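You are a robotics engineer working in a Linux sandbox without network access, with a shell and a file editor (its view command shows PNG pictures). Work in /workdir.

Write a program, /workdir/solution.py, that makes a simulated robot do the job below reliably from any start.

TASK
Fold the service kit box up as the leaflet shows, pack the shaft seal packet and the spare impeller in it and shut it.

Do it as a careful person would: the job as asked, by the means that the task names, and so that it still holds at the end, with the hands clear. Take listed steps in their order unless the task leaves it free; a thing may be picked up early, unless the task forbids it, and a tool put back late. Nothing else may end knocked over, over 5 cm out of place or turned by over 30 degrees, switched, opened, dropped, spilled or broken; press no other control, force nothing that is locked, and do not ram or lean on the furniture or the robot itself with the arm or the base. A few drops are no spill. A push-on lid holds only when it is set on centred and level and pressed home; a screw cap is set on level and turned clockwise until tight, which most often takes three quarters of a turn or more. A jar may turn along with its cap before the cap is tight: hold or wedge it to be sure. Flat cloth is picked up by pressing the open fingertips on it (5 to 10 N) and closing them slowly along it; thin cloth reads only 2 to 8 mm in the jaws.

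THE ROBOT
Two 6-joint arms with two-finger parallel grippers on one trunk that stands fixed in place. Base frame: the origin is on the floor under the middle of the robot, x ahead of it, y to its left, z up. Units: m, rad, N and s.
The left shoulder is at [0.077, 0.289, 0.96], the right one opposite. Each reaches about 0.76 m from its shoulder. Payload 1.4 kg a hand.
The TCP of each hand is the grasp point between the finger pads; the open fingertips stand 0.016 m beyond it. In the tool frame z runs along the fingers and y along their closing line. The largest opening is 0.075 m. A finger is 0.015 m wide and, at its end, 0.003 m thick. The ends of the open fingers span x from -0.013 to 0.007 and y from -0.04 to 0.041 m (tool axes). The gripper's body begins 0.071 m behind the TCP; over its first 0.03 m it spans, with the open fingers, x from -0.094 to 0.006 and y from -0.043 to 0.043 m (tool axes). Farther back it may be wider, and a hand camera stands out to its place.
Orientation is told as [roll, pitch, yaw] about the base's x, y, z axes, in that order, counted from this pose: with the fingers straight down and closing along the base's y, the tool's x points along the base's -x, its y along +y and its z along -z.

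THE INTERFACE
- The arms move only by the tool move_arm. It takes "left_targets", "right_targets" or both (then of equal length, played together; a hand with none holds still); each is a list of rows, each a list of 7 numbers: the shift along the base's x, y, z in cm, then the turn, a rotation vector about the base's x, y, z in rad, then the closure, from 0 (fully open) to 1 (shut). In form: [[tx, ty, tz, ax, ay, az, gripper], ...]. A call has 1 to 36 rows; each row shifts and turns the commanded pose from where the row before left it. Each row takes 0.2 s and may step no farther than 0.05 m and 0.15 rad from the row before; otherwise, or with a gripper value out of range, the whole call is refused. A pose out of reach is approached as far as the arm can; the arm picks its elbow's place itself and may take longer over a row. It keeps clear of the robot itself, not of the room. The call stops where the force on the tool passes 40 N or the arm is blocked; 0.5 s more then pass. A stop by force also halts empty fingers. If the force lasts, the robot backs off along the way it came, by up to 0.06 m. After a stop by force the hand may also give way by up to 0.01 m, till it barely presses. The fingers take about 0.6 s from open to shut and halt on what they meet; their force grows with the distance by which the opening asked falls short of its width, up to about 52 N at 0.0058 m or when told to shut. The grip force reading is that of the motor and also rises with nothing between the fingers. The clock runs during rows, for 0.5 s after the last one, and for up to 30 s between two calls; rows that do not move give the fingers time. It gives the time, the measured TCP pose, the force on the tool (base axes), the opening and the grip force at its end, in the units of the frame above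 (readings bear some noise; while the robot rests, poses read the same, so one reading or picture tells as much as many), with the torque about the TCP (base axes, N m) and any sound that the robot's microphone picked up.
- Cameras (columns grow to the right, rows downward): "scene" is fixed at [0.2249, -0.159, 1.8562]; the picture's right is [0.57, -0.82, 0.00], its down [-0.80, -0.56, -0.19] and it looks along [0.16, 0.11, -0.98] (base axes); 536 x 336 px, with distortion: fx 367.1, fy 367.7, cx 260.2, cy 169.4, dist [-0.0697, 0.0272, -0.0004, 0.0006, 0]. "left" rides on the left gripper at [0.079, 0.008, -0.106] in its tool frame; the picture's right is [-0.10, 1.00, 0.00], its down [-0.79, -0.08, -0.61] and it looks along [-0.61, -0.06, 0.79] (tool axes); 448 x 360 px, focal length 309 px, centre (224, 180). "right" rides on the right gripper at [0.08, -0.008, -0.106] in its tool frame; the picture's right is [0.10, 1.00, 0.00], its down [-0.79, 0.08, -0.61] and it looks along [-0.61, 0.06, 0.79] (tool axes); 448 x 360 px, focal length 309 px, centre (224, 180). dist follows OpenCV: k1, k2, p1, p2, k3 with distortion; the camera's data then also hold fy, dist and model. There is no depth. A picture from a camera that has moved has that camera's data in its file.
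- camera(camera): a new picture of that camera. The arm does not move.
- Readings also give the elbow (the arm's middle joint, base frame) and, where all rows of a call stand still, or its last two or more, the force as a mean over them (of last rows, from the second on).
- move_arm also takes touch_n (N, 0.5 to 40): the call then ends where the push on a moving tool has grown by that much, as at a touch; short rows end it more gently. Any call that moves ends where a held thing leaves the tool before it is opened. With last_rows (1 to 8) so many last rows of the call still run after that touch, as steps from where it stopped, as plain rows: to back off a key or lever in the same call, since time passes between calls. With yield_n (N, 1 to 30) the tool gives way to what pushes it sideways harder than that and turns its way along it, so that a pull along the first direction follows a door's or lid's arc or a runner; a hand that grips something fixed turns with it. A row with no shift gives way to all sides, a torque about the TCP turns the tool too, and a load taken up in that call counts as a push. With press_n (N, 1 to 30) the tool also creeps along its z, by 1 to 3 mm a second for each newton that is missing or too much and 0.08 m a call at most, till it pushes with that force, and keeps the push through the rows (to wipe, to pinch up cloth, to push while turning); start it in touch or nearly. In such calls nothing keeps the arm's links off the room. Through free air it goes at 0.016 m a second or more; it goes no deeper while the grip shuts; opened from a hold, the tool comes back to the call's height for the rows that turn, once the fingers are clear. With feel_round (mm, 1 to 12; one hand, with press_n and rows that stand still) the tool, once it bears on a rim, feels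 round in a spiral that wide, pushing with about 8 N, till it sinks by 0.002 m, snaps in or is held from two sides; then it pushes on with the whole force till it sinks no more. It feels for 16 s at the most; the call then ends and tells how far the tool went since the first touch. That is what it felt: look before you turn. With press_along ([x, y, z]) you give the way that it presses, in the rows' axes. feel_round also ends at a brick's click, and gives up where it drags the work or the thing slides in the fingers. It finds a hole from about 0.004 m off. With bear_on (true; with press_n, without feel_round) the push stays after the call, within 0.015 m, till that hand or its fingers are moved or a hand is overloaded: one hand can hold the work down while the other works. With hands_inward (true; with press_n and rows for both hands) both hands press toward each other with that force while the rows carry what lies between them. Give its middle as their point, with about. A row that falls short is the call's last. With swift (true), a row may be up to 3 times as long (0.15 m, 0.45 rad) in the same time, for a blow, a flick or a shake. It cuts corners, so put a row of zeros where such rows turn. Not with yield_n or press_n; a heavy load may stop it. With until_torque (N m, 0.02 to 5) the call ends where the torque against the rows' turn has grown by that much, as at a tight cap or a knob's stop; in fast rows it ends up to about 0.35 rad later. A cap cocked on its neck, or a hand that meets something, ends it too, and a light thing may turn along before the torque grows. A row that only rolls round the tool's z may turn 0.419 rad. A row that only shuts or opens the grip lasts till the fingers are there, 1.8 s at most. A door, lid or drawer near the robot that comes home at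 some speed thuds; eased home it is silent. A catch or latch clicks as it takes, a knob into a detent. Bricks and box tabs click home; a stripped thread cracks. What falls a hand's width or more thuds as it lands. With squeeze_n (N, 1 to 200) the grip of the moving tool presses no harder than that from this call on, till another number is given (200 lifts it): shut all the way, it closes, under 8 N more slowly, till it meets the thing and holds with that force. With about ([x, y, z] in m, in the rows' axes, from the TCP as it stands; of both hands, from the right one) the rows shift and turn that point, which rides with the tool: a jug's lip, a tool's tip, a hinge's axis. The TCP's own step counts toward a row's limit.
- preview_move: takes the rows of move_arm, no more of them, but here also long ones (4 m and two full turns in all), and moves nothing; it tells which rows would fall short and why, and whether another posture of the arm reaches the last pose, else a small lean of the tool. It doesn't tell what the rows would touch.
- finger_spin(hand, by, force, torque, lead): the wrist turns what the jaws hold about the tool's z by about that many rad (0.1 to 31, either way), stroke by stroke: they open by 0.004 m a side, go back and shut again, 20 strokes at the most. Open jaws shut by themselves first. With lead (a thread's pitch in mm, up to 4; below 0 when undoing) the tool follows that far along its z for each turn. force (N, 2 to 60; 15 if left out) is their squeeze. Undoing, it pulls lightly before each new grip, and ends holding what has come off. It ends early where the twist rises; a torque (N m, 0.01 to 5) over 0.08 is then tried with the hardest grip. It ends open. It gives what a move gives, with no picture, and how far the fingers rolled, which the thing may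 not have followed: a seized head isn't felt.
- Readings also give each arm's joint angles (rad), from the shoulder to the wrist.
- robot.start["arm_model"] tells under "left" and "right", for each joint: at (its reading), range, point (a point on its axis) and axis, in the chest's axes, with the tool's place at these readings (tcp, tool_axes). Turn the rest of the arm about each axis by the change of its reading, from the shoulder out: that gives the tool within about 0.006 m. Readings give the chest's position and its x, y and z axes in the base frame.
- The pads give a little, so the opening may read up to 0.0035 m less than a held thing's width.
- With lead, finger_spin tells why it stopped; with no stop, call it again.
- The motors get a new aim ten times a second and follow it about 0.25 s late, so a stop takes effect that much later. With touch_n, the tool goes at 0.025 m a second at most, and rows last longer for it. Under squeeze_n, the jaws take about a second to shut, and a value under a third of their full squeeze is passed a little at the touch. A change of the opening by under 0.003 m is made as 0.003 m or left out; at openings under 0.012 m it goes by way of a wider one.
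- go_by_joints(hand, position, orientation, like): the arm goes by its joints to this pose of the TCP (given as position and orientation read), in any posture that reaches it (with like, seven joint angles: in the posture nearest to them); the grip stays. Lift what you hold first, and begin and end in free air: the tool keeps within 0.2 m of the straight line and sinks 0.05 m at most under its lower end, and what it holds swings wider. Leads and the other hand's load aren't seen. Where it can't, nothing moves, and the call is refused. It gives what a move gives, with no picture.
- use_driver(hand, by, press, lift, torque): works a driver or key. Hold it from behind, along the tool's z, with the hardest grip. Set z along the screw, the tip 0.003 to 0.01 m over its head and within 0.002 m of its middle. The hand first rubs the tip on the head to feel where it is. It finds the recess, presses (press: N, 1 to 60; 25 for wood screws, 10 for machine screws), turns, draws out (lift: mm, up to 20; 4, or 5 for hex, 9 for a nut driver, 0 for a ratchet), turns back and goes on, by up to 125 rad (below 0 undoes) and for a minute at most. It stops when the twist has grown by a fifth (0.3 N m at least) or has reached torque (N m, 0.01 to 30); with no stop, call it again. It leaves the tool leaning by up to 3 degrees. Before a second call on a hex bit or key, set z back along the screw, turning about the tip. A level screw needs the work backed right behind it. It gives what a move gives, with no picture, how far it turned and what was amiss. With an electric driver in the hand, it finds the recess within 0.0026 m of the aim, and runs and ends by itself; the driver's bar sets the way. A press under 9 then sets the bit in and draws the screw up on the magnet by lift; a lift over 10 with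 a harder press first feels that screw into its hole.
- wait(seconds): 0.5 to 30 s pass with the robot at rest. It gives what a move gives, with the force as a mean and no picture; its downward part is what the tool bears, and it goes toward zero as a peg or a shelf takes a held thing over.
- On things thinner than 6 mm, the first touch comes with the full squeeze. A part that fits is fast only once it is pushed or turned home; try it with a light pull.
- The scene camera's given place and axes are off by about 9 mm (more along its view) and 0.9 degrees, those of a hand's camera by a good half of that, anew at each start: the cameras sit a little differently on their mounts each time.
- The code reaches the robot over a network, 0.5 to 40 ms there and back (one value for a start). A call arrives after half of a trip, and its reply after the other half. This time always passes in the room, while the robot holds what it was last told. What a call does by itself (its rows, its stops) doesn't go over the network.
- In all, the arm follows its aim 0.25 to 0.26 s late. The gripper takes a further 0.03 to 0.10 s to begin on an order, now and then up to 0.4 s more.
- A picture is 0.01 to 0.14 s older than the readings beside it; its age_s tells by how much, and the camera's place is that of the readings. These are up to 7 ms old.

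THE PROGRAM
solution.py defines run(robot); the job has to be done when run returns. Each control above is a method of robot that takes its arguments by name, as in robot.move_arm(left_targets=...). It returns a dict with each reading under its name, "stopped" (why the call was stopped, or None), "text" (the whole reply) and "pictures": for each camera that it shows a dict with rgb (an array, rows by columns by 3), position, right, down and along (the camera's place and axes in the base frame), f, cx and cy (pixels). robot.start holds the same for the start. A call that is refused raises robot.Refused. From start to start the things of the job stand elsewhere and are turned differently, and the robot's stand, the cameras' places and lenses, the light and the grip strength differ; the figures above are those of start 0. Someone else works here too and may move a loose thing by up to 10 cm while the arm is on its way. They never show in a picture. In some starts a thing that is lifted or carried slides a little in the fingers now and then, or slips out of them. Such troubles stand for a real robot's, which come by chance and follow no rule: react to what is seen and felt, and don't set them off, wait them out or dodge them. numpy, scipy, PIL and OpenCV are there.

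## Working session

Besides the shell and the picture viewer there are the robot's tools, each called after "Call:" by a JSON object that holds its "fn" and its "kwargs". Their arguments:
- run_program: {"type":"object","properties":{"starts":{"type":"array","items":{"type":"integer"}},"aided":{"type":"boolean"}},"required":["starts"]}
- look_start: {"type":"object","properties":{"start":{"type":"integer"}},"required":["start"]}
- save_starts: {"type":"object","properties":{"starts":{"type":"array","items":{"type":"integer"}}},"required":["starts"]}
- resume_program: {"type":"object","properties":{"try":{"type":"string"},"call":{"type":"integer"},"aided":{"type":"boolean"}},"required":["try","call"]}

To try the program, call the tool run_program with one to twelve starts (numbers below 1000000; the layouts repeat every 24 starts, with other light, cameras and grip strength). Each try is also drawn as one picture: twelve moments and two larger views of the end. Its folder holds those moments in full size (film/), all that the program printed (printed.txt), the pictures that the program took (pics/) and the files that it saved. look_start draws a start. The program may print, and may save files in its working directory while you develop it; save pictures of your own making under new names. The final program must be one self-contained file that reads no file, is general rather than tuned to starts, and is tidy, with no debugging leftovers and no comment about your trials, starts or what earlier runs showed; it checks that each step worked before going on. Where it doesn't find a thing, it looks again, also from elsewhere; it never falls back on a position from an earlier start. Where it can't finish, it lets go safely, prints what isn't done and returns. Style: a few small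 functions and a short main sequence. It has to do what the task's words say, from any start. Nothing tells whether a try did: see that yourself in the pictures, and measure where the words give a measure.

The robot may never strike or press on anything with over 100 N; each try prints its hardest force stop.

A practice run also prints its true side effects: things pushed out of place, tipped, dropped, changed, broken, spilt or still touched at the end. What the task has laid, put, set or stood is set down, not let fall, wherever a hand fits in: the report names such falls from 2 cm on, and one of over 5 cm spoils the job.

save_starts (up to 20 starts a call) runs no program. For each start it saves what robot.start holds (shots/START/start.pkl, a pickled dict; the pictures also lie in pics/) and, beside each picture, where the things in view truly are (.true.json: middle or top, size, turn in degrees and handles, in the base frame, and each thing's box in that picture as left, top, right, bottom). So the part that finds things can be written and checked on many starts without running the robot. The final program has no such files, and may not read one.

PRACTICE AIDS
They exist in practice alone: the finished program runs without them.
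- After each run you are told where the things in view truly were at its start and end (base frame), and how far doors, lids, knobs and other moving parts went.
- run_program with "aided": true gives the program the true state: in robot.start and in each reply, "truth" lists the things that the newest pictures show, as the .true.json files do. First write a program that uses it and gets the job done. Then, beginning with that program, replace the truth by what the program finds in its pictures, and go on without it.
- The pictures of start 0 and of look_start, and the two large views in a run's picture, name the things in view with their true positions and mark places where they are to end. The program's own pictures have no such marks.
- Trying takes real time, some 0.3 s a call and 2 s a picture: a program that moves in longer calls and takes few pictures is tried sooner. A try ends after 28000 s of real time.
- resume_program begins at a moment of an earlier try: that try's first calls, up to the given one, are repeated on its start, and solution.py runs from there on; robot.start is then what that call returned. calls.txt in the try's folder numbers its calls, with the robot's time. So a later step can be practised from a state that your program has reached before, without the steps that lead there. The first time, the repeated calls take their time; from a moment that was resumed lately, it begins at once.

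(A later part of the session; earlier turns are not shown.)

View /workdir/dev/out/m.png

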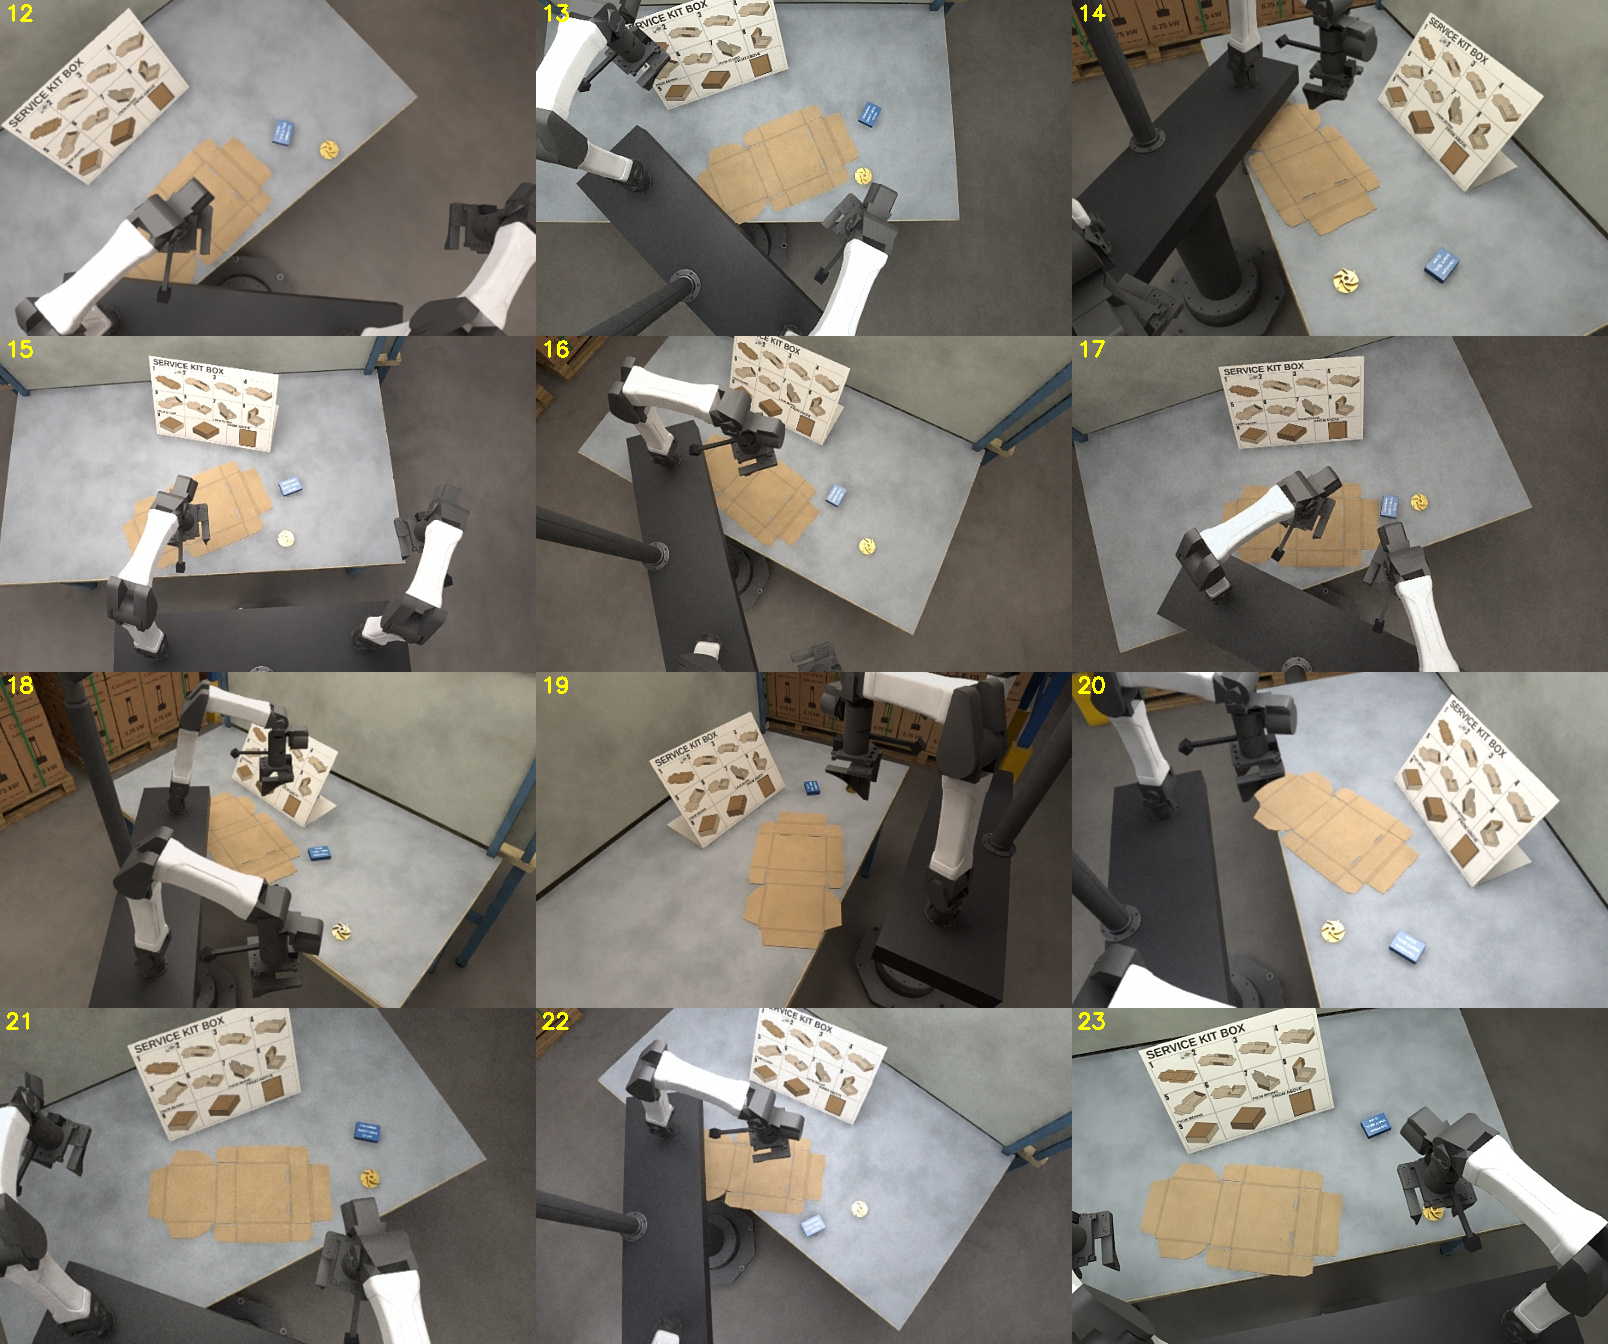

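```bash
cd /workdir; cat > solution.py <<'E'
import numpy as np, os, time, sys
from scipy.spatial.transform import Rotation as Rot
import cv2
R0=np.diag([-1.,1,-1])
def ori(r): return Rot.from_euler('xyz',r).as_matrix()@R0
def rpy(R): return Rot.from_matrix(R@R0).as_euler('xyz')
def run(robot):
    print(os.getcwd(), os.listdir('.'), sys.version)
    try: print(os.listdir('/workdir'))
    except Exception as e: print(e)
    print([a for a in dir(robot) if not a.startswith('_')])
    st=robot.start
    p=np.array(st['left_position']); R=ori(st['left_orientation'])
    def go(p1,R1,g=0):
        nonlocal p,R
        rv=Rot.from_matrix(R1@R.T).as_rotvec()
        n=int(max(np.ceil(np.linalg.norm(p1-p)/0.03),np.ceil(np.linalg.norm(rv)/0.12),1))
        rows=[[*((p1-p)/n*100),*(rv/n),g]]*n+[[0,0,0,0,0,0,g]]*2
        r=robot.move_arm(left_targets=rows)
        p,R=p1,R1
        print(r['text']); print(list(r.keys()), list(r.get('pictures',{}).keys()))
        return r
    c=np.array([0.614,0.429,0.873]); a=np.radians(-37)
    u=np.array([np.cos(a),np.sin(a),0]); n=np.array([np.sin(a),-np.cos(a),0])
    for du,dz,d in [(0,0.05,0.30),(-0.12,0.10,0.13),(0.0,0.10,0.13),(0.12,0.10,0.13),(0.12,0.02,0.17),(0,0.02,0.17),(-0.12,0.02,0.17),(-0.12,-0.04,0.2),(0,-0.04,0.2),(0.12,-0.04,0.2)]:
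        go(c+u*du+n*d+[0,0,dz],ori([0,-0.45,np.radians(53)]))
        r=robot.camera(camera='left')
    print(r['text'])
    go(np.array([0.35,0.2,1.0]),ori([0,0,0.4]))
    r=robot.camera(camera='left')
    r=robot.camera(camera='scene')
E
```

```text
(no output)
```

Call:
{"fn": "run_program", "kwargs": {"starts": [1], "aided": true}}

```text
start 1: the program ran to its end; ended at 22 s after 23 calls; force stops 0; side effects: none; picture: runs/004_start1/film.png
truly, at the start (base frame, m): service kit box middle [0.421, 0.17, 0.741], turned 25.0 degrees; shaft seal packet middle [0.524, -0.183, 0.749], turned -166.0 degrees; service kit box inside top [0.42, 0.171, 0.743], turned 25.0 degrees; spare impeller middle [0.451, -0.123, 0.748], turned 144.0 degrees; service kit box lid flap middle [0.294, 0.436, 0.741], turned to 0.0 degrees (shut 90.0, open 0.0); service kit box lid middle [0.335, 0.351, 0.741], turned to 0.0 degrees (shut 90.0, open 0.0); service kit box left lid wing middle [0.241, 0.31, 0.741], turned to 0.0 degrees (shut 90.0, open 0.0); service kit box right lid wing middle [0.425, 0.398, 0.741], turned to 0.0 degrees (shut 90.0, open 0.0); service kit box back wall middle [0.377, 0.263, 0.741], turned to -0.0 degrees (shut 90.0, open 0.0); service kit box left back ear middle [0.275, 0.214, 0.741], turned to 0.0 degrees (shut 90.0, open 0.0); service kit box right back ear middle [0.479, 0.311, 0.741], turned to 0.0 degrees (shut 90.0, open 0.0); leaflet middle [0.614, 0.429, 0.873], turned -37.0 degrees
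truly, at the end (base frame, m): service kit box middle [0.421, 0.17, 0.741], turned 25.0 degrees; shaft seal packet middle [0.524, -0.183, 0.749], turned -166.0 degrees; service kit box inside top [0.42, 0.171, 0.743], turned 25.0 degrees; spare impeller middle [0.451, -0.123, 0.748], turned 144.0 degrees; service kit box left back ear middle [0.275, 0.214, 0.741], turned to 0.0 degrees (shut 90.0, open 0.0); service kit box left lid wing middle [0.241, 0.31, 0.741], turned to 0.0 degrees (shut 90.0, open 0.0); service kit box back wall middle [0.377, 0.263, 0.741], turned to -0.0 degrees (shut 90.0, open 0.0); service kit box lid middle [0.335, 0.351, 0.741], turned to 0.0 degrees (shut 90.0, open 0.0); service kit box left side middle [0.319, 0.121, 0.741], turned to -0.0 degrees (shut 90.0, open 0.0); service kit box lid flap middle [0.294, 0.436, 0.741], turned to 0.0 degrees (shut 90.0, open 0.0); service kit box right back ear middle [0.479, 0.311, 0.741], turned to 0.0 degrees (shut 90.0, open 0.0); service kit box right lid wing middle [0.425, 0.398, 0.741], turned to 0.0 degrees (shut 90.0, open 0.0); service kit box left front ear middle [0.363, 0.028, 0.741], turned to -0.0 degrees (shut 90.0, open 0.0); service kit box right side middle [0.523, 0.218, 0.741], turned to -0.0 degrees (shut 90.0, open 0.0); service kit box front wall middle [0.465, 0.076, 0.741], turned to -0.0 degrees (shut 90.0, open 0.0); service kit box wall top middle [0.478, 0.049, 0.741], turned to -0.0 degrees (shut 90.0, open 0.0)
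truly, parts that move: service kit box lid flap turns from 90 (shut) to 0 (open) degrees: 0 at the start, 0 to 0 on the way, 0 at the end; service kit box lid turns from 90 (shut) to 0 (open) degrees: 0 at the start, 0 to 0 on the way, 0 at the end; service kit box left lid wing turns from 90 (shut) to 0 (open) degrees: 0 at the start, 0 to 0 on the way, 0 at the end; service kit box right lid wing turns from 90 (shut) to 0 (open) degrees: 0 at the start, 0 to 0 on the way, 0 at the end; service kit box back wall turns from 90 (shut) to 0 (open) degrees: -0 at the start, -0 to -0 on the way, -0 at the end; service kit box left back ear turns from 90 (shut) to 0 (open) degrees: 0 at the start, 0 to 0 on the way, 0 at the end; service kit box right back ear turns from 90 (shut) to 0 (open) degrees: 0 at the start, 0 to 0 on the way, 0 at the end; service kit box right side turns from 90 (shut) to 0 (open) degrees: -0 at the start, -0 to -0 on the way, -0 at the end
asp_force: 0.1
left_joint angles: [0.18, 0.737, 0.0, 1.396, 0.782, 1.962, 1.059]
left_elbow: [0.2539, 0.2651, 1.1561]
right_position: [0.3471, -0.4986, 0.952]
right_orientation: [-0.014, -0.005, -0.002]
right_contact_force: [0.7, -0.9, -0.3]
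right_mean force: [-0.39, 0.26, 0.43]
right_ft_torque: [-0.01, 0.02, 0.01]
right_gripper_width: 0.0751
right_grasp_force: 0.1
right_joint angles: [-0.536, 0.435, 0.0, 1.403, 1.292, 1.581, -0.534]
right_elbow: [0.1729, -0.367, 1.199]
left joints allow a turn about the tool's z of: [3.142, -0.873]
chest position: [0.0002, 0.0, 0.9599]
chest axes: [[1.0, 0.0, 0.0], [0.0, 1.0, 0.0], [0.0, 0.0, 1.0]]
['stopped', 'text', 'clock', 'left_position', 'left_orientation', 'left_contact_force', 'left_mean force', 'left_ft_torque', 'left_gripper_width', 'left_grasp_force', 'left_joint angles', 'left_elbow', 'right_position', 'right_orientation', 'right_contact_force', 'right_mean force', 'right_ft_torque', 'right_gripper_width', 'right_grasp_force', 'right_joint angles', 'right_elbow', "left joints allow a turn about the tool's z of", 'chest position', 'chest axes', 'truth', 'pictures'] []
taken
clock: 21.8
left_position: [0.2927, 0.2445, 0.998]
left_orientation: [0.003, -0.009, 0.403]
left_contact_force: [2.2, -0.1, 1.1]
left_mean force: [1.72, -0.64, 0.69]
left_ft_torque: [0.0, -0.03, 0.0]
left_gripper_width: 0.0751
left_grasp_force: 0.0
left_joint angles: [0.143, 0.01, 0.0, 1.742, 1.382, 1.578, 0.548]
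left_elbow: [0.0819, 0.2969, 1.2239]
right_position: [0.3471, -0.4985, 0.952]
right_orientation: [-0.014, -0.005, -0.002]
right_contact_force: [0.1, -0.3, -0.8]
right_mean force: [0.1, -0.02, 0.14]
right_ft_torque: [-0.02, 0.0, 0.03]
right_gripper_width: 0.0751
right_grasp_force: 0.1
right_joint angles: [-0.536, 0.435, 0.0, 1.403, 1.292, 1.581, -0.534]
right_elbow: [0.1729, -0.367, 1.199]
left joints allow a turn about the tool's z of: [2.793, -1.571]
chest position: [0.0002, 0.0, 0.9599]
chest axes: [[1.0, 0.0, 0.0], [0.0, 1.0, 0.0], [0.0, 0.0, 1.0]]
['stopped', 'text', 'clock', 'left_position', 'left_orientation', 'left_contact_force', 'left_mean force', 'left_ft_torque', 'left_gripper_width', 'left_grasp_force', 'left_joint angles', 'left_elbow', 'right_position', 'right_orientation', 'right_contact_force', 'right_mean force', 'right_ft_torque', 'right_gripper_width', 'right_grasp_force', 'right_joint angles', 'right_elbow', "left joints allow a turn about the tool's z of", 'chest position', 'chest axes', 'truth', 'pictures'] []
```

```bash
cd /workdir; ls -R runs/004_start1; head -c 2500 runs/004_start1/printed.txt; cat runs/004_start1/calls.txt
```

```text
runs/004_start1:
calls.txt
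film
film.png
pics
printed.txt
solution.py

runs/004_start1/film:
00_0s.png
01_0s.png
02_6s.png
03_6s.png
04_12s.png
05_12s.png
06_19s.png
07_19s.png
08_22s.png
09_22s.png
10_22s.png
11_22s.png

runs/004_start1/pics:
000_left.json
000_left.png
000_right.json
000_right.png
000_scene.json
000_scene.png
002_left.json
002_left.png
005_left.json
005_left.png
007_left.json
007_left.png
009_left.json
009_left.png
011_left.json
011_left.png
014_left.json
014_left.png
016_left.json
016_left.png
018_left.json
018_left.png
020_left.json
020_left.png
023_left.json
023_left.png
025_left.json
025_left.png
026_scene.json
026_scene.png
/workdir/runs/004_start1 ['.link', 'solution.py', 'printed.txt', 'pics'] 3.13.15 (main, Aug  5 2026, 12:25:43) [GCC 15.3.0]
['shots', 'solution.py', 'dev', 'pics', 'start0', 'runs']
['Refused', 'start']
clock: 3.3
left_position: [0.4332, 0.1898, 0.9248]
left_orientation: [-0.01, -0.447, 0.927]
left_contact_force: [-3.2, 2.9, -1.2]
left_mean force: [-3.69, 2.13, -1.44]
left_ft_torque: [-0.03, -0.04, -0.05]
left_gripper_width: 0.0751
left_grasp_force: 0.2
left_joint angles: [0.365, 0.379, 0.0, 1.585, 1.038, 1.995, 1.26]
left_elbow: [0.1698, 0.2581, 1.205]
right_position: [0.3472, -0.4985, 0.952]
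right_orientation: [-0.014, -0.005, -0.002]
right_contact_force: [-1.1, 0.2, 0.6]
right_mean force: [-0.02, 0.11, 0.08]
right_ft_torque: [0.01, -0.03, 0.02]
right_gripper_width: 0.0751
right_grasp_force: 0.1
right_joint angles: [-0.536, 0.435, 0.0, 1.403, 1.292, 1.581, -0.534]
right_elbow: [0.1729, -0.367, 1.199]
left joints allow a turn about the tool's z of: [3.491, -0.698]
chest position: [0.0002, 0.0, 0.9599]
chest axes: [[1.0, 0.0, 0.0], [0.0, 1.0, 0.0], [0.0, 0.0, 1.0]]
['stopped', 'text', 'clock', 'left_position', 'left_orientation', 'left_contact_force', 'left_mean force', 'left_ft_torque', 'left_gripper_width', 'left_grasp_force', 'left_joint angles', 'left_elbow', 'right_position', 'right_orientation', 'right_contact_force', 'right_mean force', 'right_ft_torque', 'right_gripper_width', 'right_grasp_force', 'right_joint angles', 'right_elbow', "left joints allow a turn about the tool's z of", 'chest position', 'chest axes', 'truth', 'pictures'] []
clock: 5.9
left_position: [0.4377, 0.3965, 0.9696]
left_orientation: [0.006, -0.45, 0.929]
left_contact_force: [-2.0, -1.0, -0.8]
left_mean force: [-2.84, -0.64, -1.81]
left_ft_torque: [0.02, 0.03, 0.05]
left_gripper_width: 0.0751
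left_grasp_force: 0.1
left_joint angles: [-0.192, 0.262, 0.0, 1.574, 0.965, 1.871, 0.686]
left_elbow: [0.1472, 0.3171, 1.215]
right_position: [0.3472, -0.4985, 0.952]
right_orientation: [-0.014, -0.005, -0.002]
right_contact_force: [0.2, -0.7, -0.3]
right_mean force: [0.0, 0.13, 0.23]
right_ft_torque: [-0.02, 0.01, 0.0]
right_gripper_width: 0.0751
right_grasp_force: 0.1
right_joint angles: [-0.536, 0.435, 0.0, 1.403, 1.292, 1.581, -0.534]
right_elbow: [0.1729, -0.367, 1.199]
left joints allow a turn about the tool's z of: [2.793, -1.396]
chest position: [0.0002, 0.0, 0.9599]
chest axes: [[1.0, 0.0, 0.0], [0.0, 1.0, 0.0], [0.0, 0.0, 1.0]]
['stopped', 'text', 'clock', 'left_position', 'left1 3.3 s move_arm
2 3.3 s camera
3 5.9 s move_arm
4 5.9 s camera
5 7.6 s move_arm
6 7.6 s camera
7 8.7 s move_arm
8 8.7 s camera
9 10.2 s move_arm
10 10.2 s camera
11 12.1 s move_arm
12 12.2 s camera
13 13.9 s move_arm
14 13.9 s camera
15 15.4 s move_arm
16 15.4 s camera
17 17.1 s move_arm
18 17.1 s camera
19 18.8 s move_arm
20 18.8 s camera
21 21.8 s move_arm
22 21.8 s camera
23 21.8 s camera
```

View /workdir/runs/004_start1/film.png

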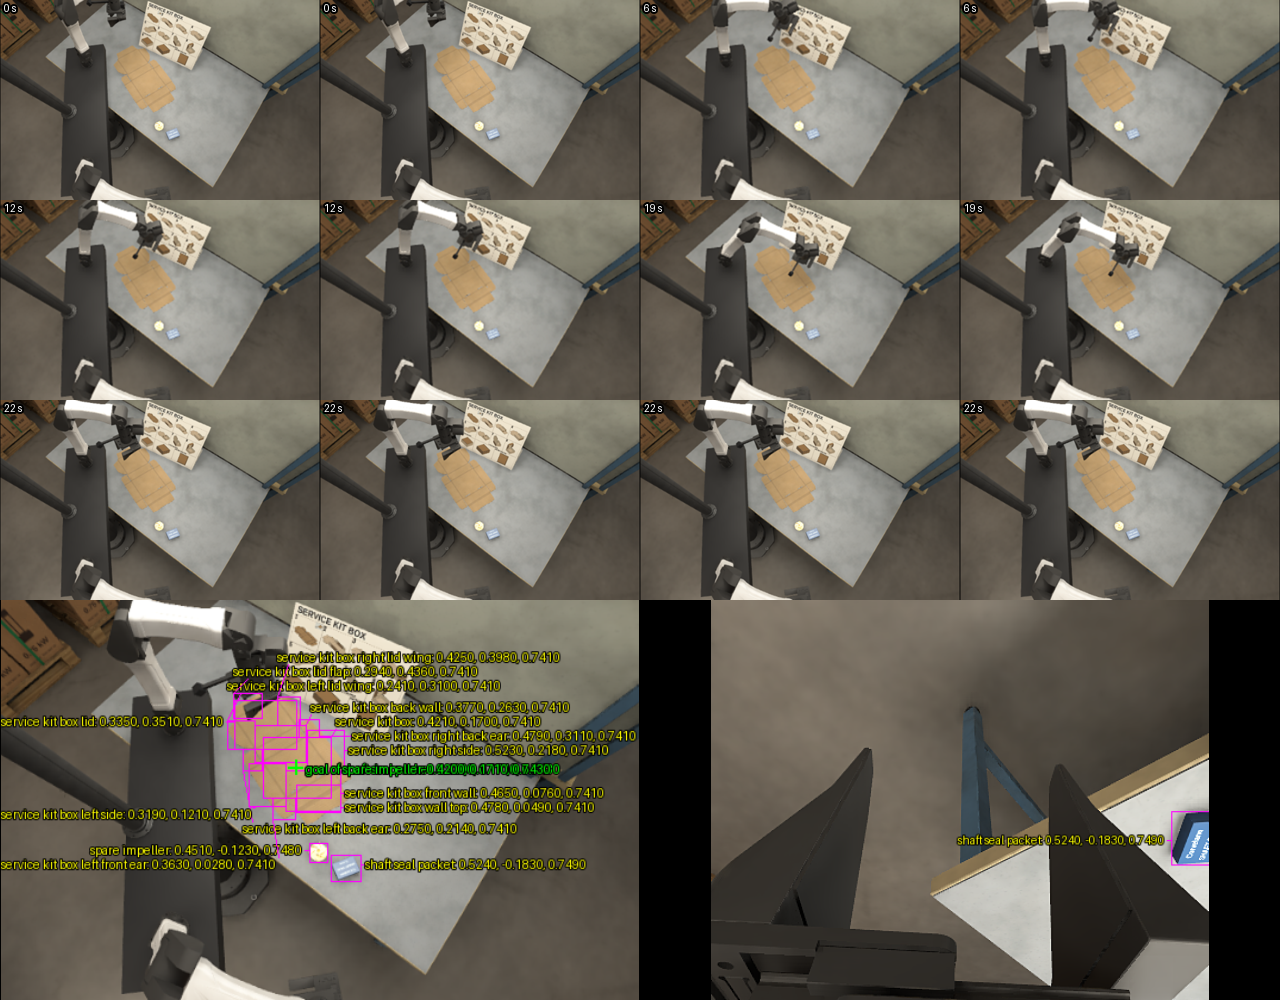

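```bash
cd /workdir; cat > dev/mos.py <<'E'
import sys,cv2,numpy as np,glob,os
# usage: mos.py out cols scale [rot] files...
out=sys.argv[1]; cols=int(sys.argv[2]); sc=float(sys.argv[3]); fs=sys.argv[4:]
rot=False
if fs[0]=='rot': rot=True; fs=fs[1:]
ims=[]
for f in fs:
    im=cv2.imread(f)
    if rot and ('left' in os.path.basename(f) or 'right' in os.path.basename(f)): im=im[::-1,::-1].copy()
    im=cv2.resize(im,None,fx=sc,fy=sc,interpolation=cv2.INTER_CUBIC if sc>1 else cv2.INTER_AREA)
    cv2.putText(im,os.path.basename(f)[:-4],(3,14),0,0.5,(0,255,255),1)
    ims.append(im)
H=max(i.shape[0] for i in ims); W=max(i.shape[1] for i in ims)
rows=(len(ims)+cols-1)//cols
m=np.zeros((rows*H,cols*W,3),np.uint8)
for k,i in enumerate(ims): m[k//cols*H:k//cols*H+i.shape[0],k%cols*W:k%cols*W+i.shape[1]]=i
cv2.imwrite(out,m)
E
python3 dev/mos.py dev/out/m.png 4 1 rot $(ls runs/004_start1/pics/*_left.png | tail -11)
```

```text
(no output)
```

View /workdir/dev/out/m.png

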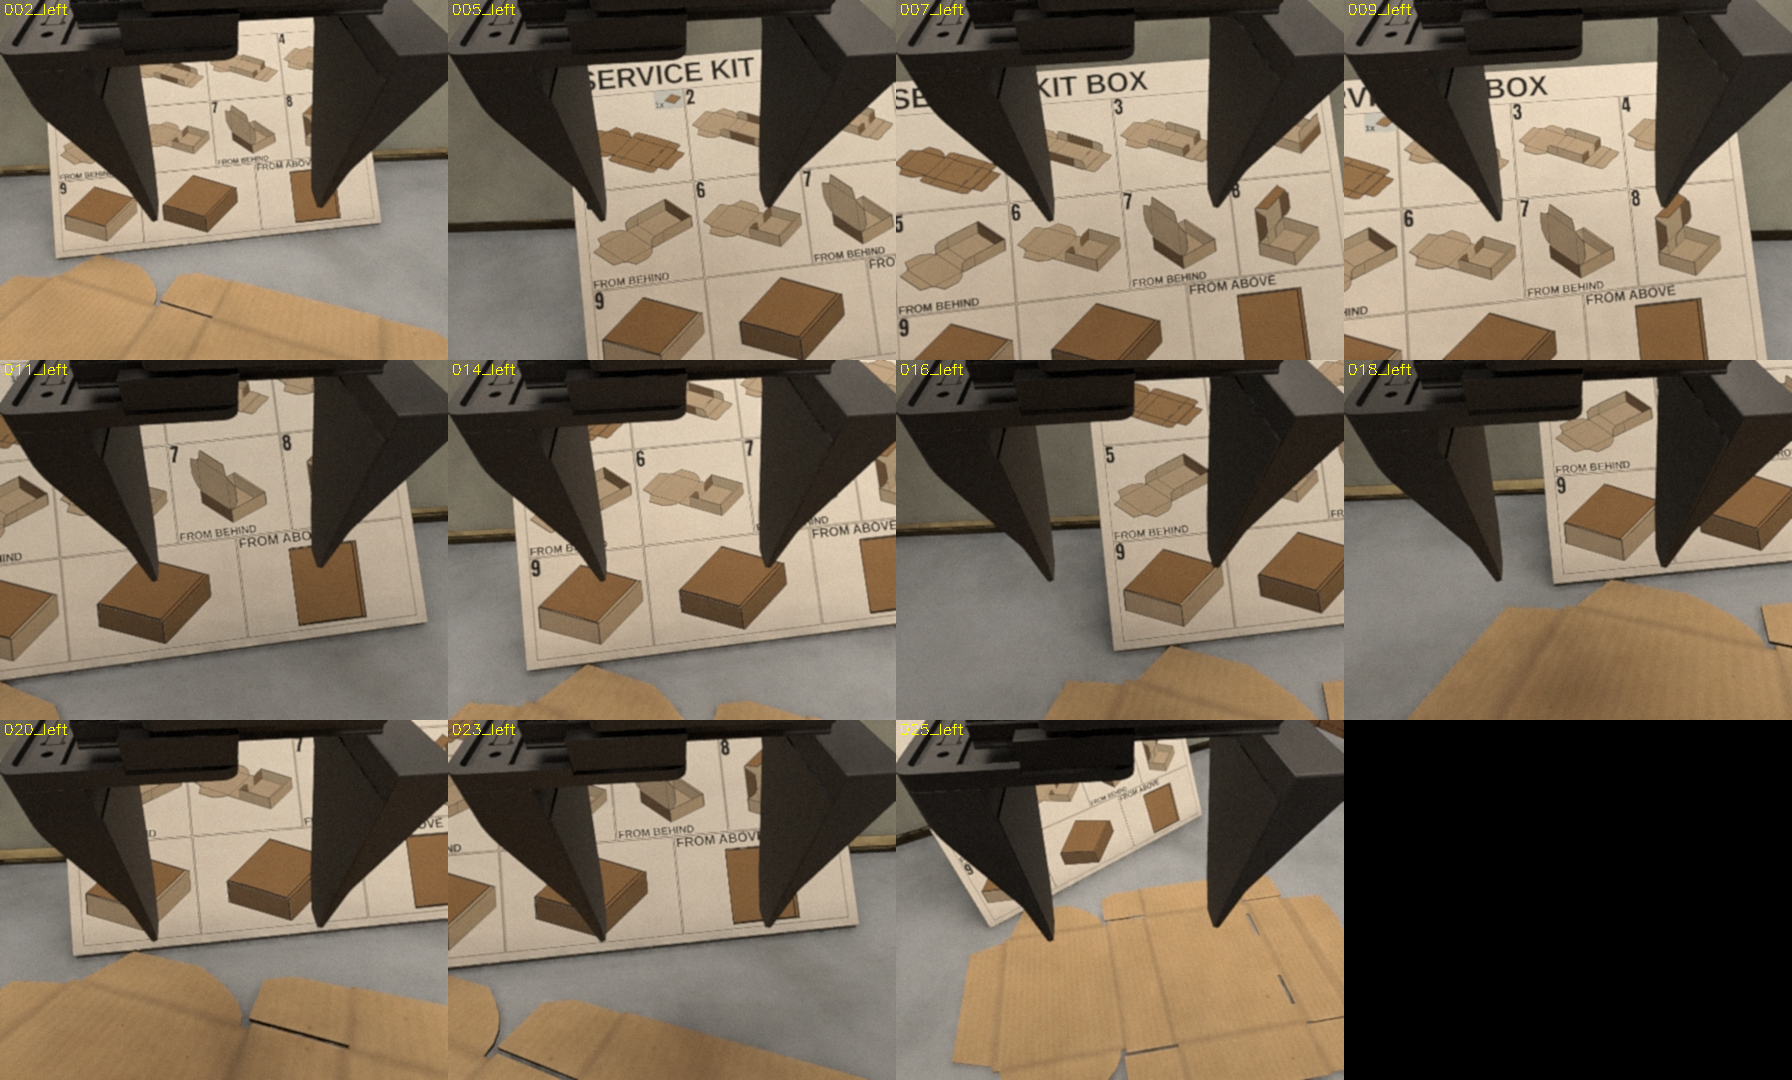

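```bash
cd /workdir; python3 -c "
import cv2,numpy as np
L=lambda n:cv2.imread(f'runs/004_start1/pics/{n}_left.png')[::-1,::-1]
z=lambda im,x,y:cv2.resize(im[y:y+100,x:x+130],None,fx=4,fy=4,interpolation=cv2.INTER_CUBIC)
a,b,c,d=L('005'),L('007'),L('009'),L('014')
r1=np.hstack([z(b,0,115),z(a,235,85),z(c,160,95)])
r2=np.hstack([z(b,318,80),z(a,135,190),z(c,60,200)])
r3=np.hstack([z(c,170,190),z(b,318,175),z(d,80,190)])
cv2.imwrite('dev/out/a.png',np.vstack([r1,r2,r3]))
"
python3 -c "
import json,glob,numpy as np
np.set_printoptions(precision=4,suppress=True)
# box-frame geometry averaged over starts
D={}
for s in range(24):
    T={}
    for f in glob.glob(f'/workdir/shots/{s}/pics/*.true.json'):
        for t in json.load(open(f))['things']: T[t['name']]=t
    b=T['service kit box']
    P={n:t for n,t in T.items() if 'pivot' in t}
    # refine yaw from centres
    a=np.radians(b['yaw']); c=np.array(b['centre'])
    for it in range(2):
        R=np.array([[np.cos(a),-np.sin(a),0],[np.sin(a),np.cos(a),0],[0,0,1]])
        mid=[(np.array(t['centre'])-c)@R for n,t in P.items() if n.split('box ')[1] in('lid','lid flap','back wall','front wall','inner wall','wall top')]
        if mid:
            m=np.array(mid); a-=(m[:,0]*m[:,1]).sum()/(m[:,1]**2).sum()
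    for n,t in P.items():
        D.setdefault(n,[]).append(np.r_[(np.array(t['centre'])-c)@R,(np.array(t['pivot'])-c)@R,np.array(t['axis'])@R,((np.array(t['handles'][0])-c)@R if 'handles' in t else np.zeros(3))])
    if 'service kit box inside' in T: D.setdefault('inside',[]).append((np.array(T['service kit box inside']['top'])-c)@R)
for n,v in D.items(): print(n[16:].ljust(16),len(v),np.mean(v,0), np.std(v,0).max().round(4))
"

```

```text
back wall        24 [-0.      0.1032  0.     -0.0001  0.0766  0.      0.9997  0.0004  0.
  0.      0.      0.    ] 0.0031
left side        21 [-0.1134 -0.0001  0.     -0.0865 -0.0001  0.     -0.0002  0.9996  0.
  0.      0.      0.    ] 0.0032
front wall       21 [-0.0001 -0.1032  0.     -0.0002 -0.0767  0.     -0.9996 -0.0002  0.
  0.      0.      0.    ] 0.0032
right side       18 [ 0.1131  0.      0.      0.0863 -0.0001  0.      0.0001 -0.9995  0.
  0.      0.      0.    ] 0.0031
left back ear    24 [-0.1131  0.1026  0.     -0.1139  0.0732  0.      0.9997  0.0004  0.
 -0.1025  0.1252  0.    ] 0.0031
right back ear   23 [0.1129 0.1024 0.     0.1137 0.0731 0.     0.9995 0.0004 0.     0.1086
 0.1252 0.    ] 0.0031
wall top         21 [-0.0001 -0.1332  0.     -0.0001 -0.1296  0.     -0.9996 -0.0002  0.
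  0.      0.      0.    ] 0.0032
left front ear   18 [-0.113  -0.1026  0.     -0.1139 -0.0733  0.     -0.9996 -0.0005  0.
 -0.1025 -0.1252  0.    ] 0.0034
right front ear  12 [ 0.1128 -0.1027  0.      0.1136 -0.0731  0.     -0.9995 -0.      0.
  0.1087 -0.1254  0.    ] 0.0028
inner wall       14 [-0.0001 -0.1626  0.     -0.0003 -0.1365  0.     -0.9987  0.0001  0.
  0.     -0.1809  0.    ] 0.0032
lid              24 [-0.0001  0.2012  0.     -0.0001  0.1297  0.      0.9997  0.0004  0.
  0.      0.      0.    ] 0.0031
left lid wing    20 [-0.1023  0.2044  0.     -0.0822  0.2014  0.     -0.0004  0.9997  0.
 -0.119   0.2172  0.    ] 0.0032
                 24 [-0.0001  0.0017  0.002 ] 0.0004
lid flap         11 [-0.0001  0.2947  0.     -0.0001  0.2727  0.      1.0003  0.001   0.
 -0.0002  0.3094  0.    ] 0.0029
right lid wing   20 [ 0.1021  0.2046  0.      0.0818  0.2014  0.      0.0006 -1.0004  0.
  0.1188  0.2171  0.    ] 0.0029
```

View /workdir/dev/out/a.png

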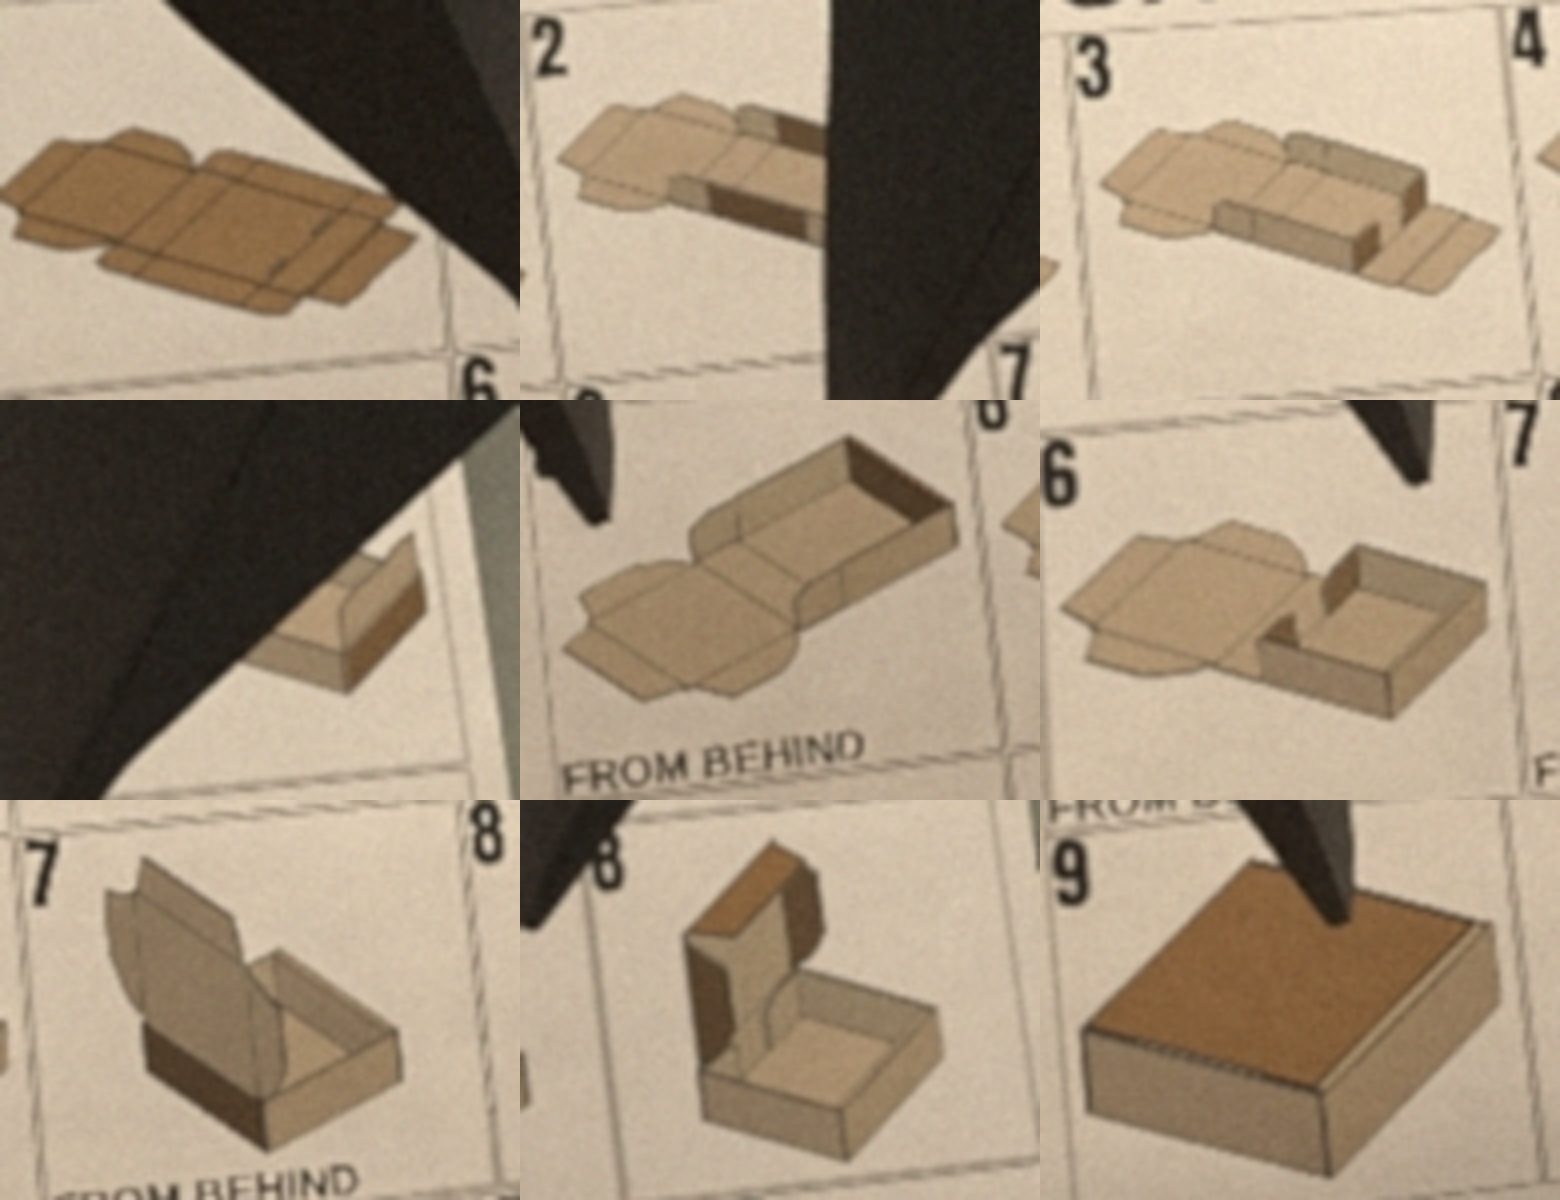

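```bash
cd /workdir; grep -v -E "^(right_|chest|\['stopped|left_(ft|grip|grasp|elbow|mean|contact))" runs/004_start1/printed.txt | cut -c1-400 | tail -n +4; python3 -c "
import numpy as np
c=np.array([0.614,0.429,0.873]); a=np.radians(-37)
u=np.array([np.cos(a),np.sin(a),0]); n=np.array([np.sin(a),-np.cos(a),0])
for du,dz,d in [(0,0.05,0.30),(-0.12,0.10,0.13),(0.0,0.10,0.13),(0.12,0.10,0.13),(0.12,0.02,0.17),(0,0.02,0.17),(-0.12,0.02,0.17),(-0.12,-0.04,0.2),(0,-0.04,0.2),(0.12,-0.04,0.2)]: print((c+u*du+n*d+[0,0,dz]).round(4))
"
```

```text
clock: 3.3
left_position: [0.4332, 0.1898, 0.9248]
left_orientation: [-0.01, -0.447, 0.927]
left_joint angles: [0.365, 0.379, 0.0, 1.585, 1.038, 1.995, 1.26]
left joints allow a turn about the tool's z of: [3.491, -0.698]
clock: 5.9
left_position: [0.4377, 0.3965, 0.9696]
left_orientation: [0.006, -0.45, 0.929]
left_joint angles: [-0.192, 0.262, 0.0, 1.574, 0.965, 1.871, 0.686]
left joints allow a turn about the tool's z of: [2.793, -1.396]
clock: 7.6
left_position: [0.5347, 0.3253, 0.9747]
left_orientation: [-0.012, -0.452, 0.927]
left_joint angles: [0.0, 0.67, 0.0, 0.949, 1.227, 1.92, 0.873]
left joints allow a turn about the tool's z of: [2.967, -1.047]
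clock: 8.7
left_position: [0.5734, 0.2997, 0.9755]
left_orientation: [-0.028, -0.461, 0.934]
left_joint angles: [0.052, 1.019, 0.0, 0.312, 1.518, 1.934, 0.925]
left hand out of reach, approached as far as the arm can: row 2 (row 2: joint 4 at its end (1 is at the shoulder); short by 0.017 m and 0.0 rad)
left joints allow a turn about the tool's z of: [0.0, -1.047]
clock: 10.2
left_position: [0.5446, 0.2684, 0.8848]
left_orientation: [0.014, -0.436, 0.918]
left_joint angles: [0.122, 0.771, 0.0, 1.131, 1.019, 1.951, 1.0]
left joints allow a turn about the tool's z of: [3.142, -1.047]
clock: 12.1
left_position: [0.4507, 0.338, 0.8891]
left_orientation: [0.007, -0.448, 0.927]
left_joint angles: [-0.03, 0.353, 0.0, 1.775, 0.726, 1.922, 0.846]
left joints allow a turn about the tool's z of: [2.967, -1.222]
clock: 13.9
left_position: [0.3546, 0.4112, 0.8902]
left_orientation: [0.004, -0.447, 0.929]
left_joint angles: [-0.3, 0.033, 0.0, 2.166, 0.574, 1.831, 0.581]
left joints allow a turn about the tool's z of: [2.793, -1.396]
clock: 15.4
left_position: [0.3376, 0.3892, 0.8348]
left_orientation: [-0.016, -0.455, 0.927]
left_joint angles: [-0.244, 0.056, 0.0, 2.398, 0.316, 1.84, 0.627]
left joints allow a turn about the tool's z of: [2.793, -1.396]
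clock: 17.1
left_position: [0.4292, 0.3159, 0.8333]
left_orientation: [-0.015, -0.452, 0.927]
left_joint angles: [0.026, 0.36, 0.0, 2.011, 0.483, 1.925, 0.899]
left joints allow a turn about the tool's z of: [3.142, -1.047]
clock: 18.8
left_position: [0.5274, 0.2431, 0.8351]
left_orientation: [-0.015, -0.449, 0.927]
left_joint angles: [0.18, 0.737, 0.0, 1.396, 0.782, 1.962, 1.059]
left joints allow a turn about the tool's z of: [3.142, -0.873]
taken
clock: 21.8
left_position: [0.2927, 0.2445, 0.998]
left_orientation: [0.003, -0.009, 0.403]
left_joint angles: [0.143, 0.01, 0.0, 1.742, 1.382, 1.578, 0.548]
left joints allow a turn about the tool's z of: [2.793, -1.571]
[0.4335 0.1894 0.923 ]
[0.4399 0.3974 0.973 ]
[0.5358 0.3252 0.973 ]
[0.6316 0.253  0.973 ]
[0.6075 0.221  0.893 ]
[0.5117 0.2932 0.893 ]
[0.4159 0.3654 0.893 ]
[0.3978 0.3415 0.833 ]
[0.4936 0.2693 0.833 ]
[0.5895 0.1971 0.833 ]
```

```bash
cd /workdir; cat > dev/rect.py <<'E'
import pickle,json,glob,numpy as np,cv2
def project(pic,P):
    d=P-pic['position']; x=d@pic['right']; y=d@pic['down']; z=d@pic['along']
    z=np.where(z>1e-3,z,1e-3)
    x=x/z;y=y/z
    if 'dist' in pic:
        k1,k2,p1,p2,k3=pic['dist']; r2=x*x+y*y; f=1+k1*r2+k2*r2*r2+k3*r2**3
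        x,y=x*f+2*p1*x*y+p2*(r2+2*x*x), y*f+p1*(r2+2*y*y)+2*p2*x*y
    return np.stack([pic['f']*x+pic['cx'],pic.get('fy',pic['f'])*y+pic['cy']],-1)
if __name__=='__main__':
    ims=[]
    res=0.004
    X,Y=np.meshgrid(np.arange(1.0,-0.1,-res),np.arange(0.75,-0.45,-res),indexing='ij')
    P=np.stack([X,Y,0*X+0.741],-1)
    for s in range(24):
        pic=pickle.load(open(f'shots/{s}/start.pkl','rb'))['pictures']['scene']
        uv=project(pic,P).astype(np.float32)
        im=cv2.remap(pic['rgb'],uv[...,0],uv[...,1],cv2.INTER_LINEAR)
        px=lambda x,y:(int((0.75-y)/res),int((1.0-x)/res))
        for y in(0.3,-0.3):
            cv2.circle(im,px(0.06,y),4,(255,0,0),-1); cv2.circle(im,px(0.06,y),int(0.534/res),(255,0,0),1)
        cv2.drawMarker(im,px(0.35,0),(0,255,0),0,8)
        cv2.putText(im,str(s),(5,20),0,0.7,(255,255,0),2)
        ims.append(im)
    cv2.imwrite('dev/out/m.png',np.vstack([np.hstack(ims[i*6:i*6+6]) for i in range(4)])[...,::-1])
E
python3 dev/rect.py
```

```text
(no output)
```

View /workdir/dev/out/m.png

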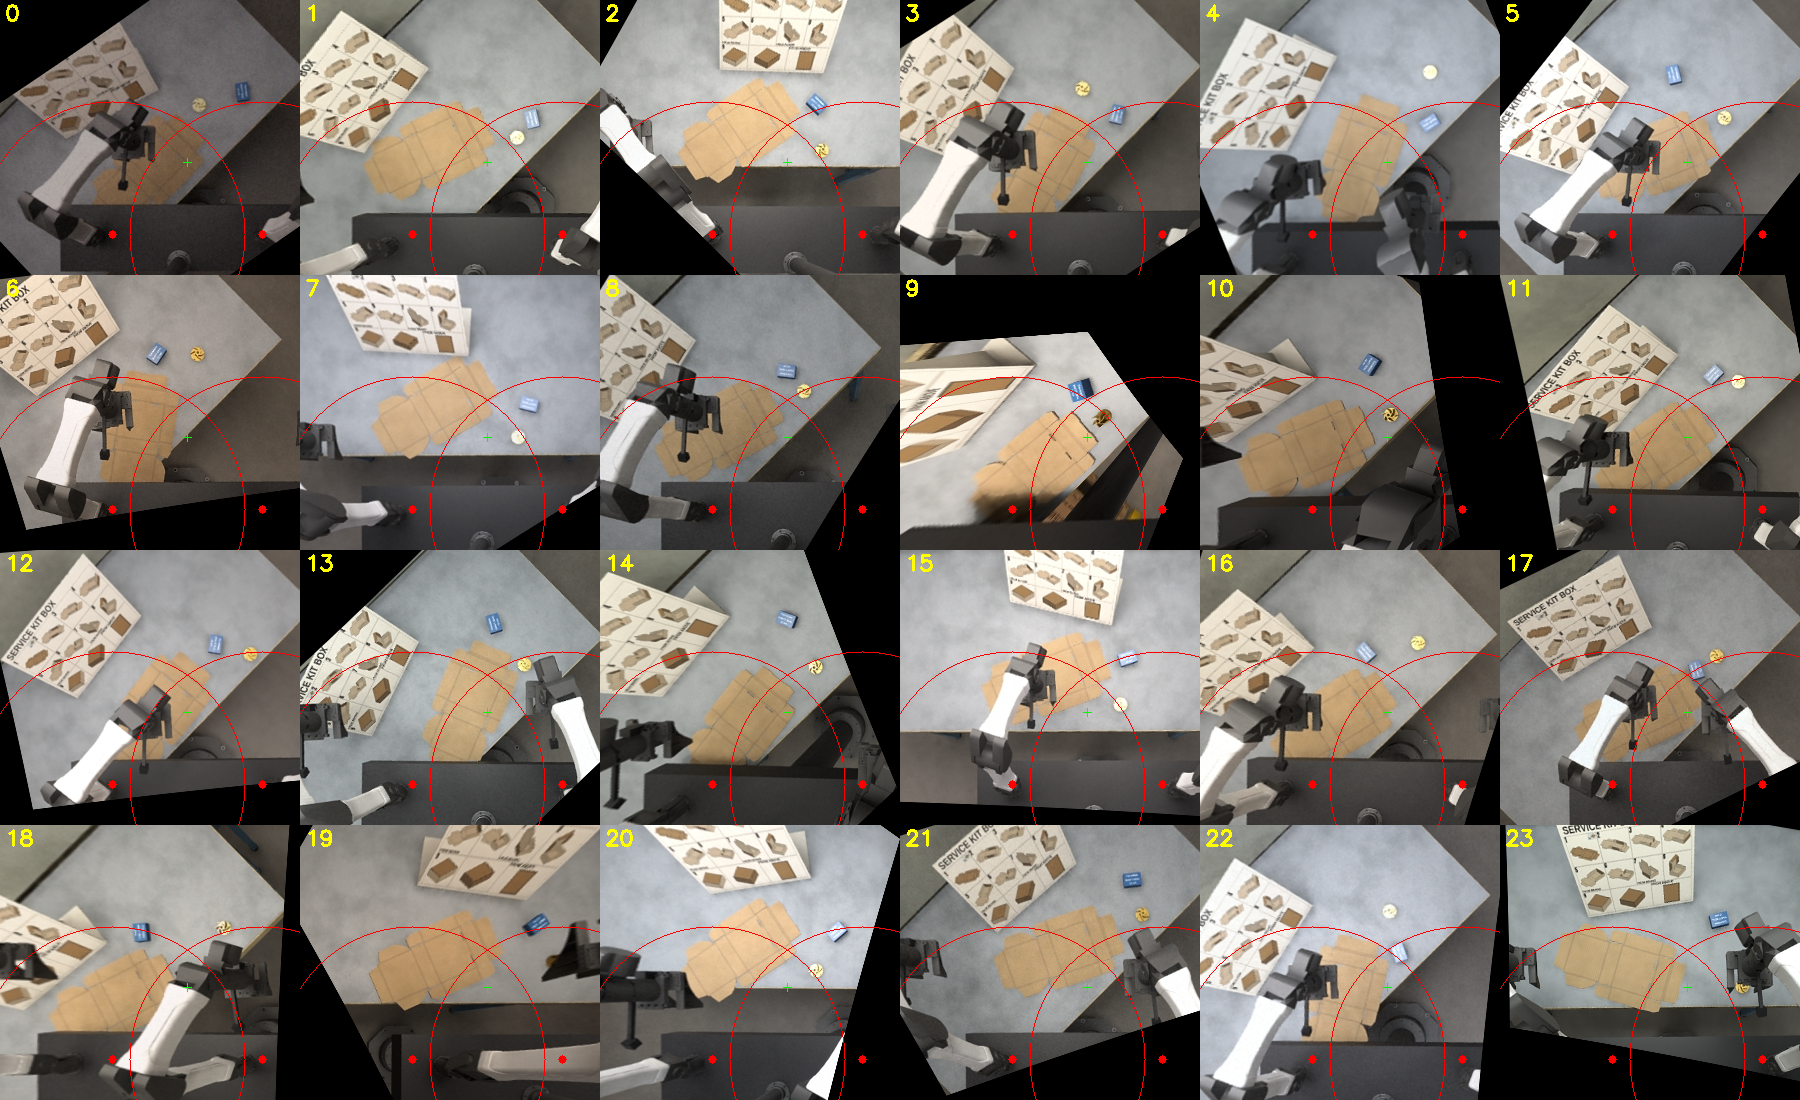

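Call:
{"fn": "save_starts", "kwargs": {"starts": [29,53,77,101,125,149,173,197,221,245,269,293,317,341,365,389,413,437,461,485]}}

```text
shots/29: start.pkl, pics/000_scene.true.json, pics/000_right.true.json, pics/000_left.true.json
shots/53: start.pkl, pics/000_scene.true.json, pics/000_right.true.json, pics/000_left.true.json
shots/77: start.pkl, pics/000_scene.true.json, pics/000_right.true.json, pics/000_left.true.json
shots/101: start.pkl, pics/000_scene.true.json, pics/000_right.true.json, pics/000_left.true.json
shots/125: start.pkl, pics/000_scene.true.json, pics/000_right.true.json, pics/000_left.true.json
shots/149: start.pkl, pics/000_scene.true.json, pics/000_right.true.json, pics/000_left.true.json
shots/173: start.pkl, pics/000_scene.true.json, pics/000_right.true.json, pics/000_left.true.json
shots/197: start.pkl, pics/000_scene.true.json, pics/000_right.true.json, pics/000_left.true.json
shots/221: start.pkl, pics/000_scene.true.json, pics/000_right.true.json, pics/000_left.true.json
shots/245: start.pkl, pics/000_scene.true.json, pics/000_right.true.json, pics/000_left.true.json
shots/269: start.pkl, pics/000_scene.true.json, pics/000_right.true.json, pics/000_left.true.json
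shots/293: start.pkl, pics/000_scene.true.json, pics/000_right.true.json, pics/000_left.true.json
shots/317: start.pkl, pics/000_scene.true.json, pics/000_right.true.json, pics/000_left.true.json
shots/341: start.pkl, pics/000_scene.true.json, pics/000_right.true.json, pics/000_left.true.json
shots/365: start.pkl, pics/000_scene.true.json, pics/000_right.true.json, pics/000_left.true.json
shots/389: start.pkl, pics/000_scene.true.json, pics/000_right.true.json, pics/000_left.true.json
shots/413: start.pkl, pics/000_scene.true.json, pics/000_right.true.json, pics/000_left.true.json
shots/437: start.pkl, pics/000_scene.true.json, pics/000_right.true.json, pics/000_left.true.json
shots/461: start.pkl, pics/000_scene.true.json, pics/000_right.true.json, pics/000_left.true.json
shots/485: start.pkl, pics/000_scene.true.json, pics/000_right.true.json, pics/000_left.true.json
```

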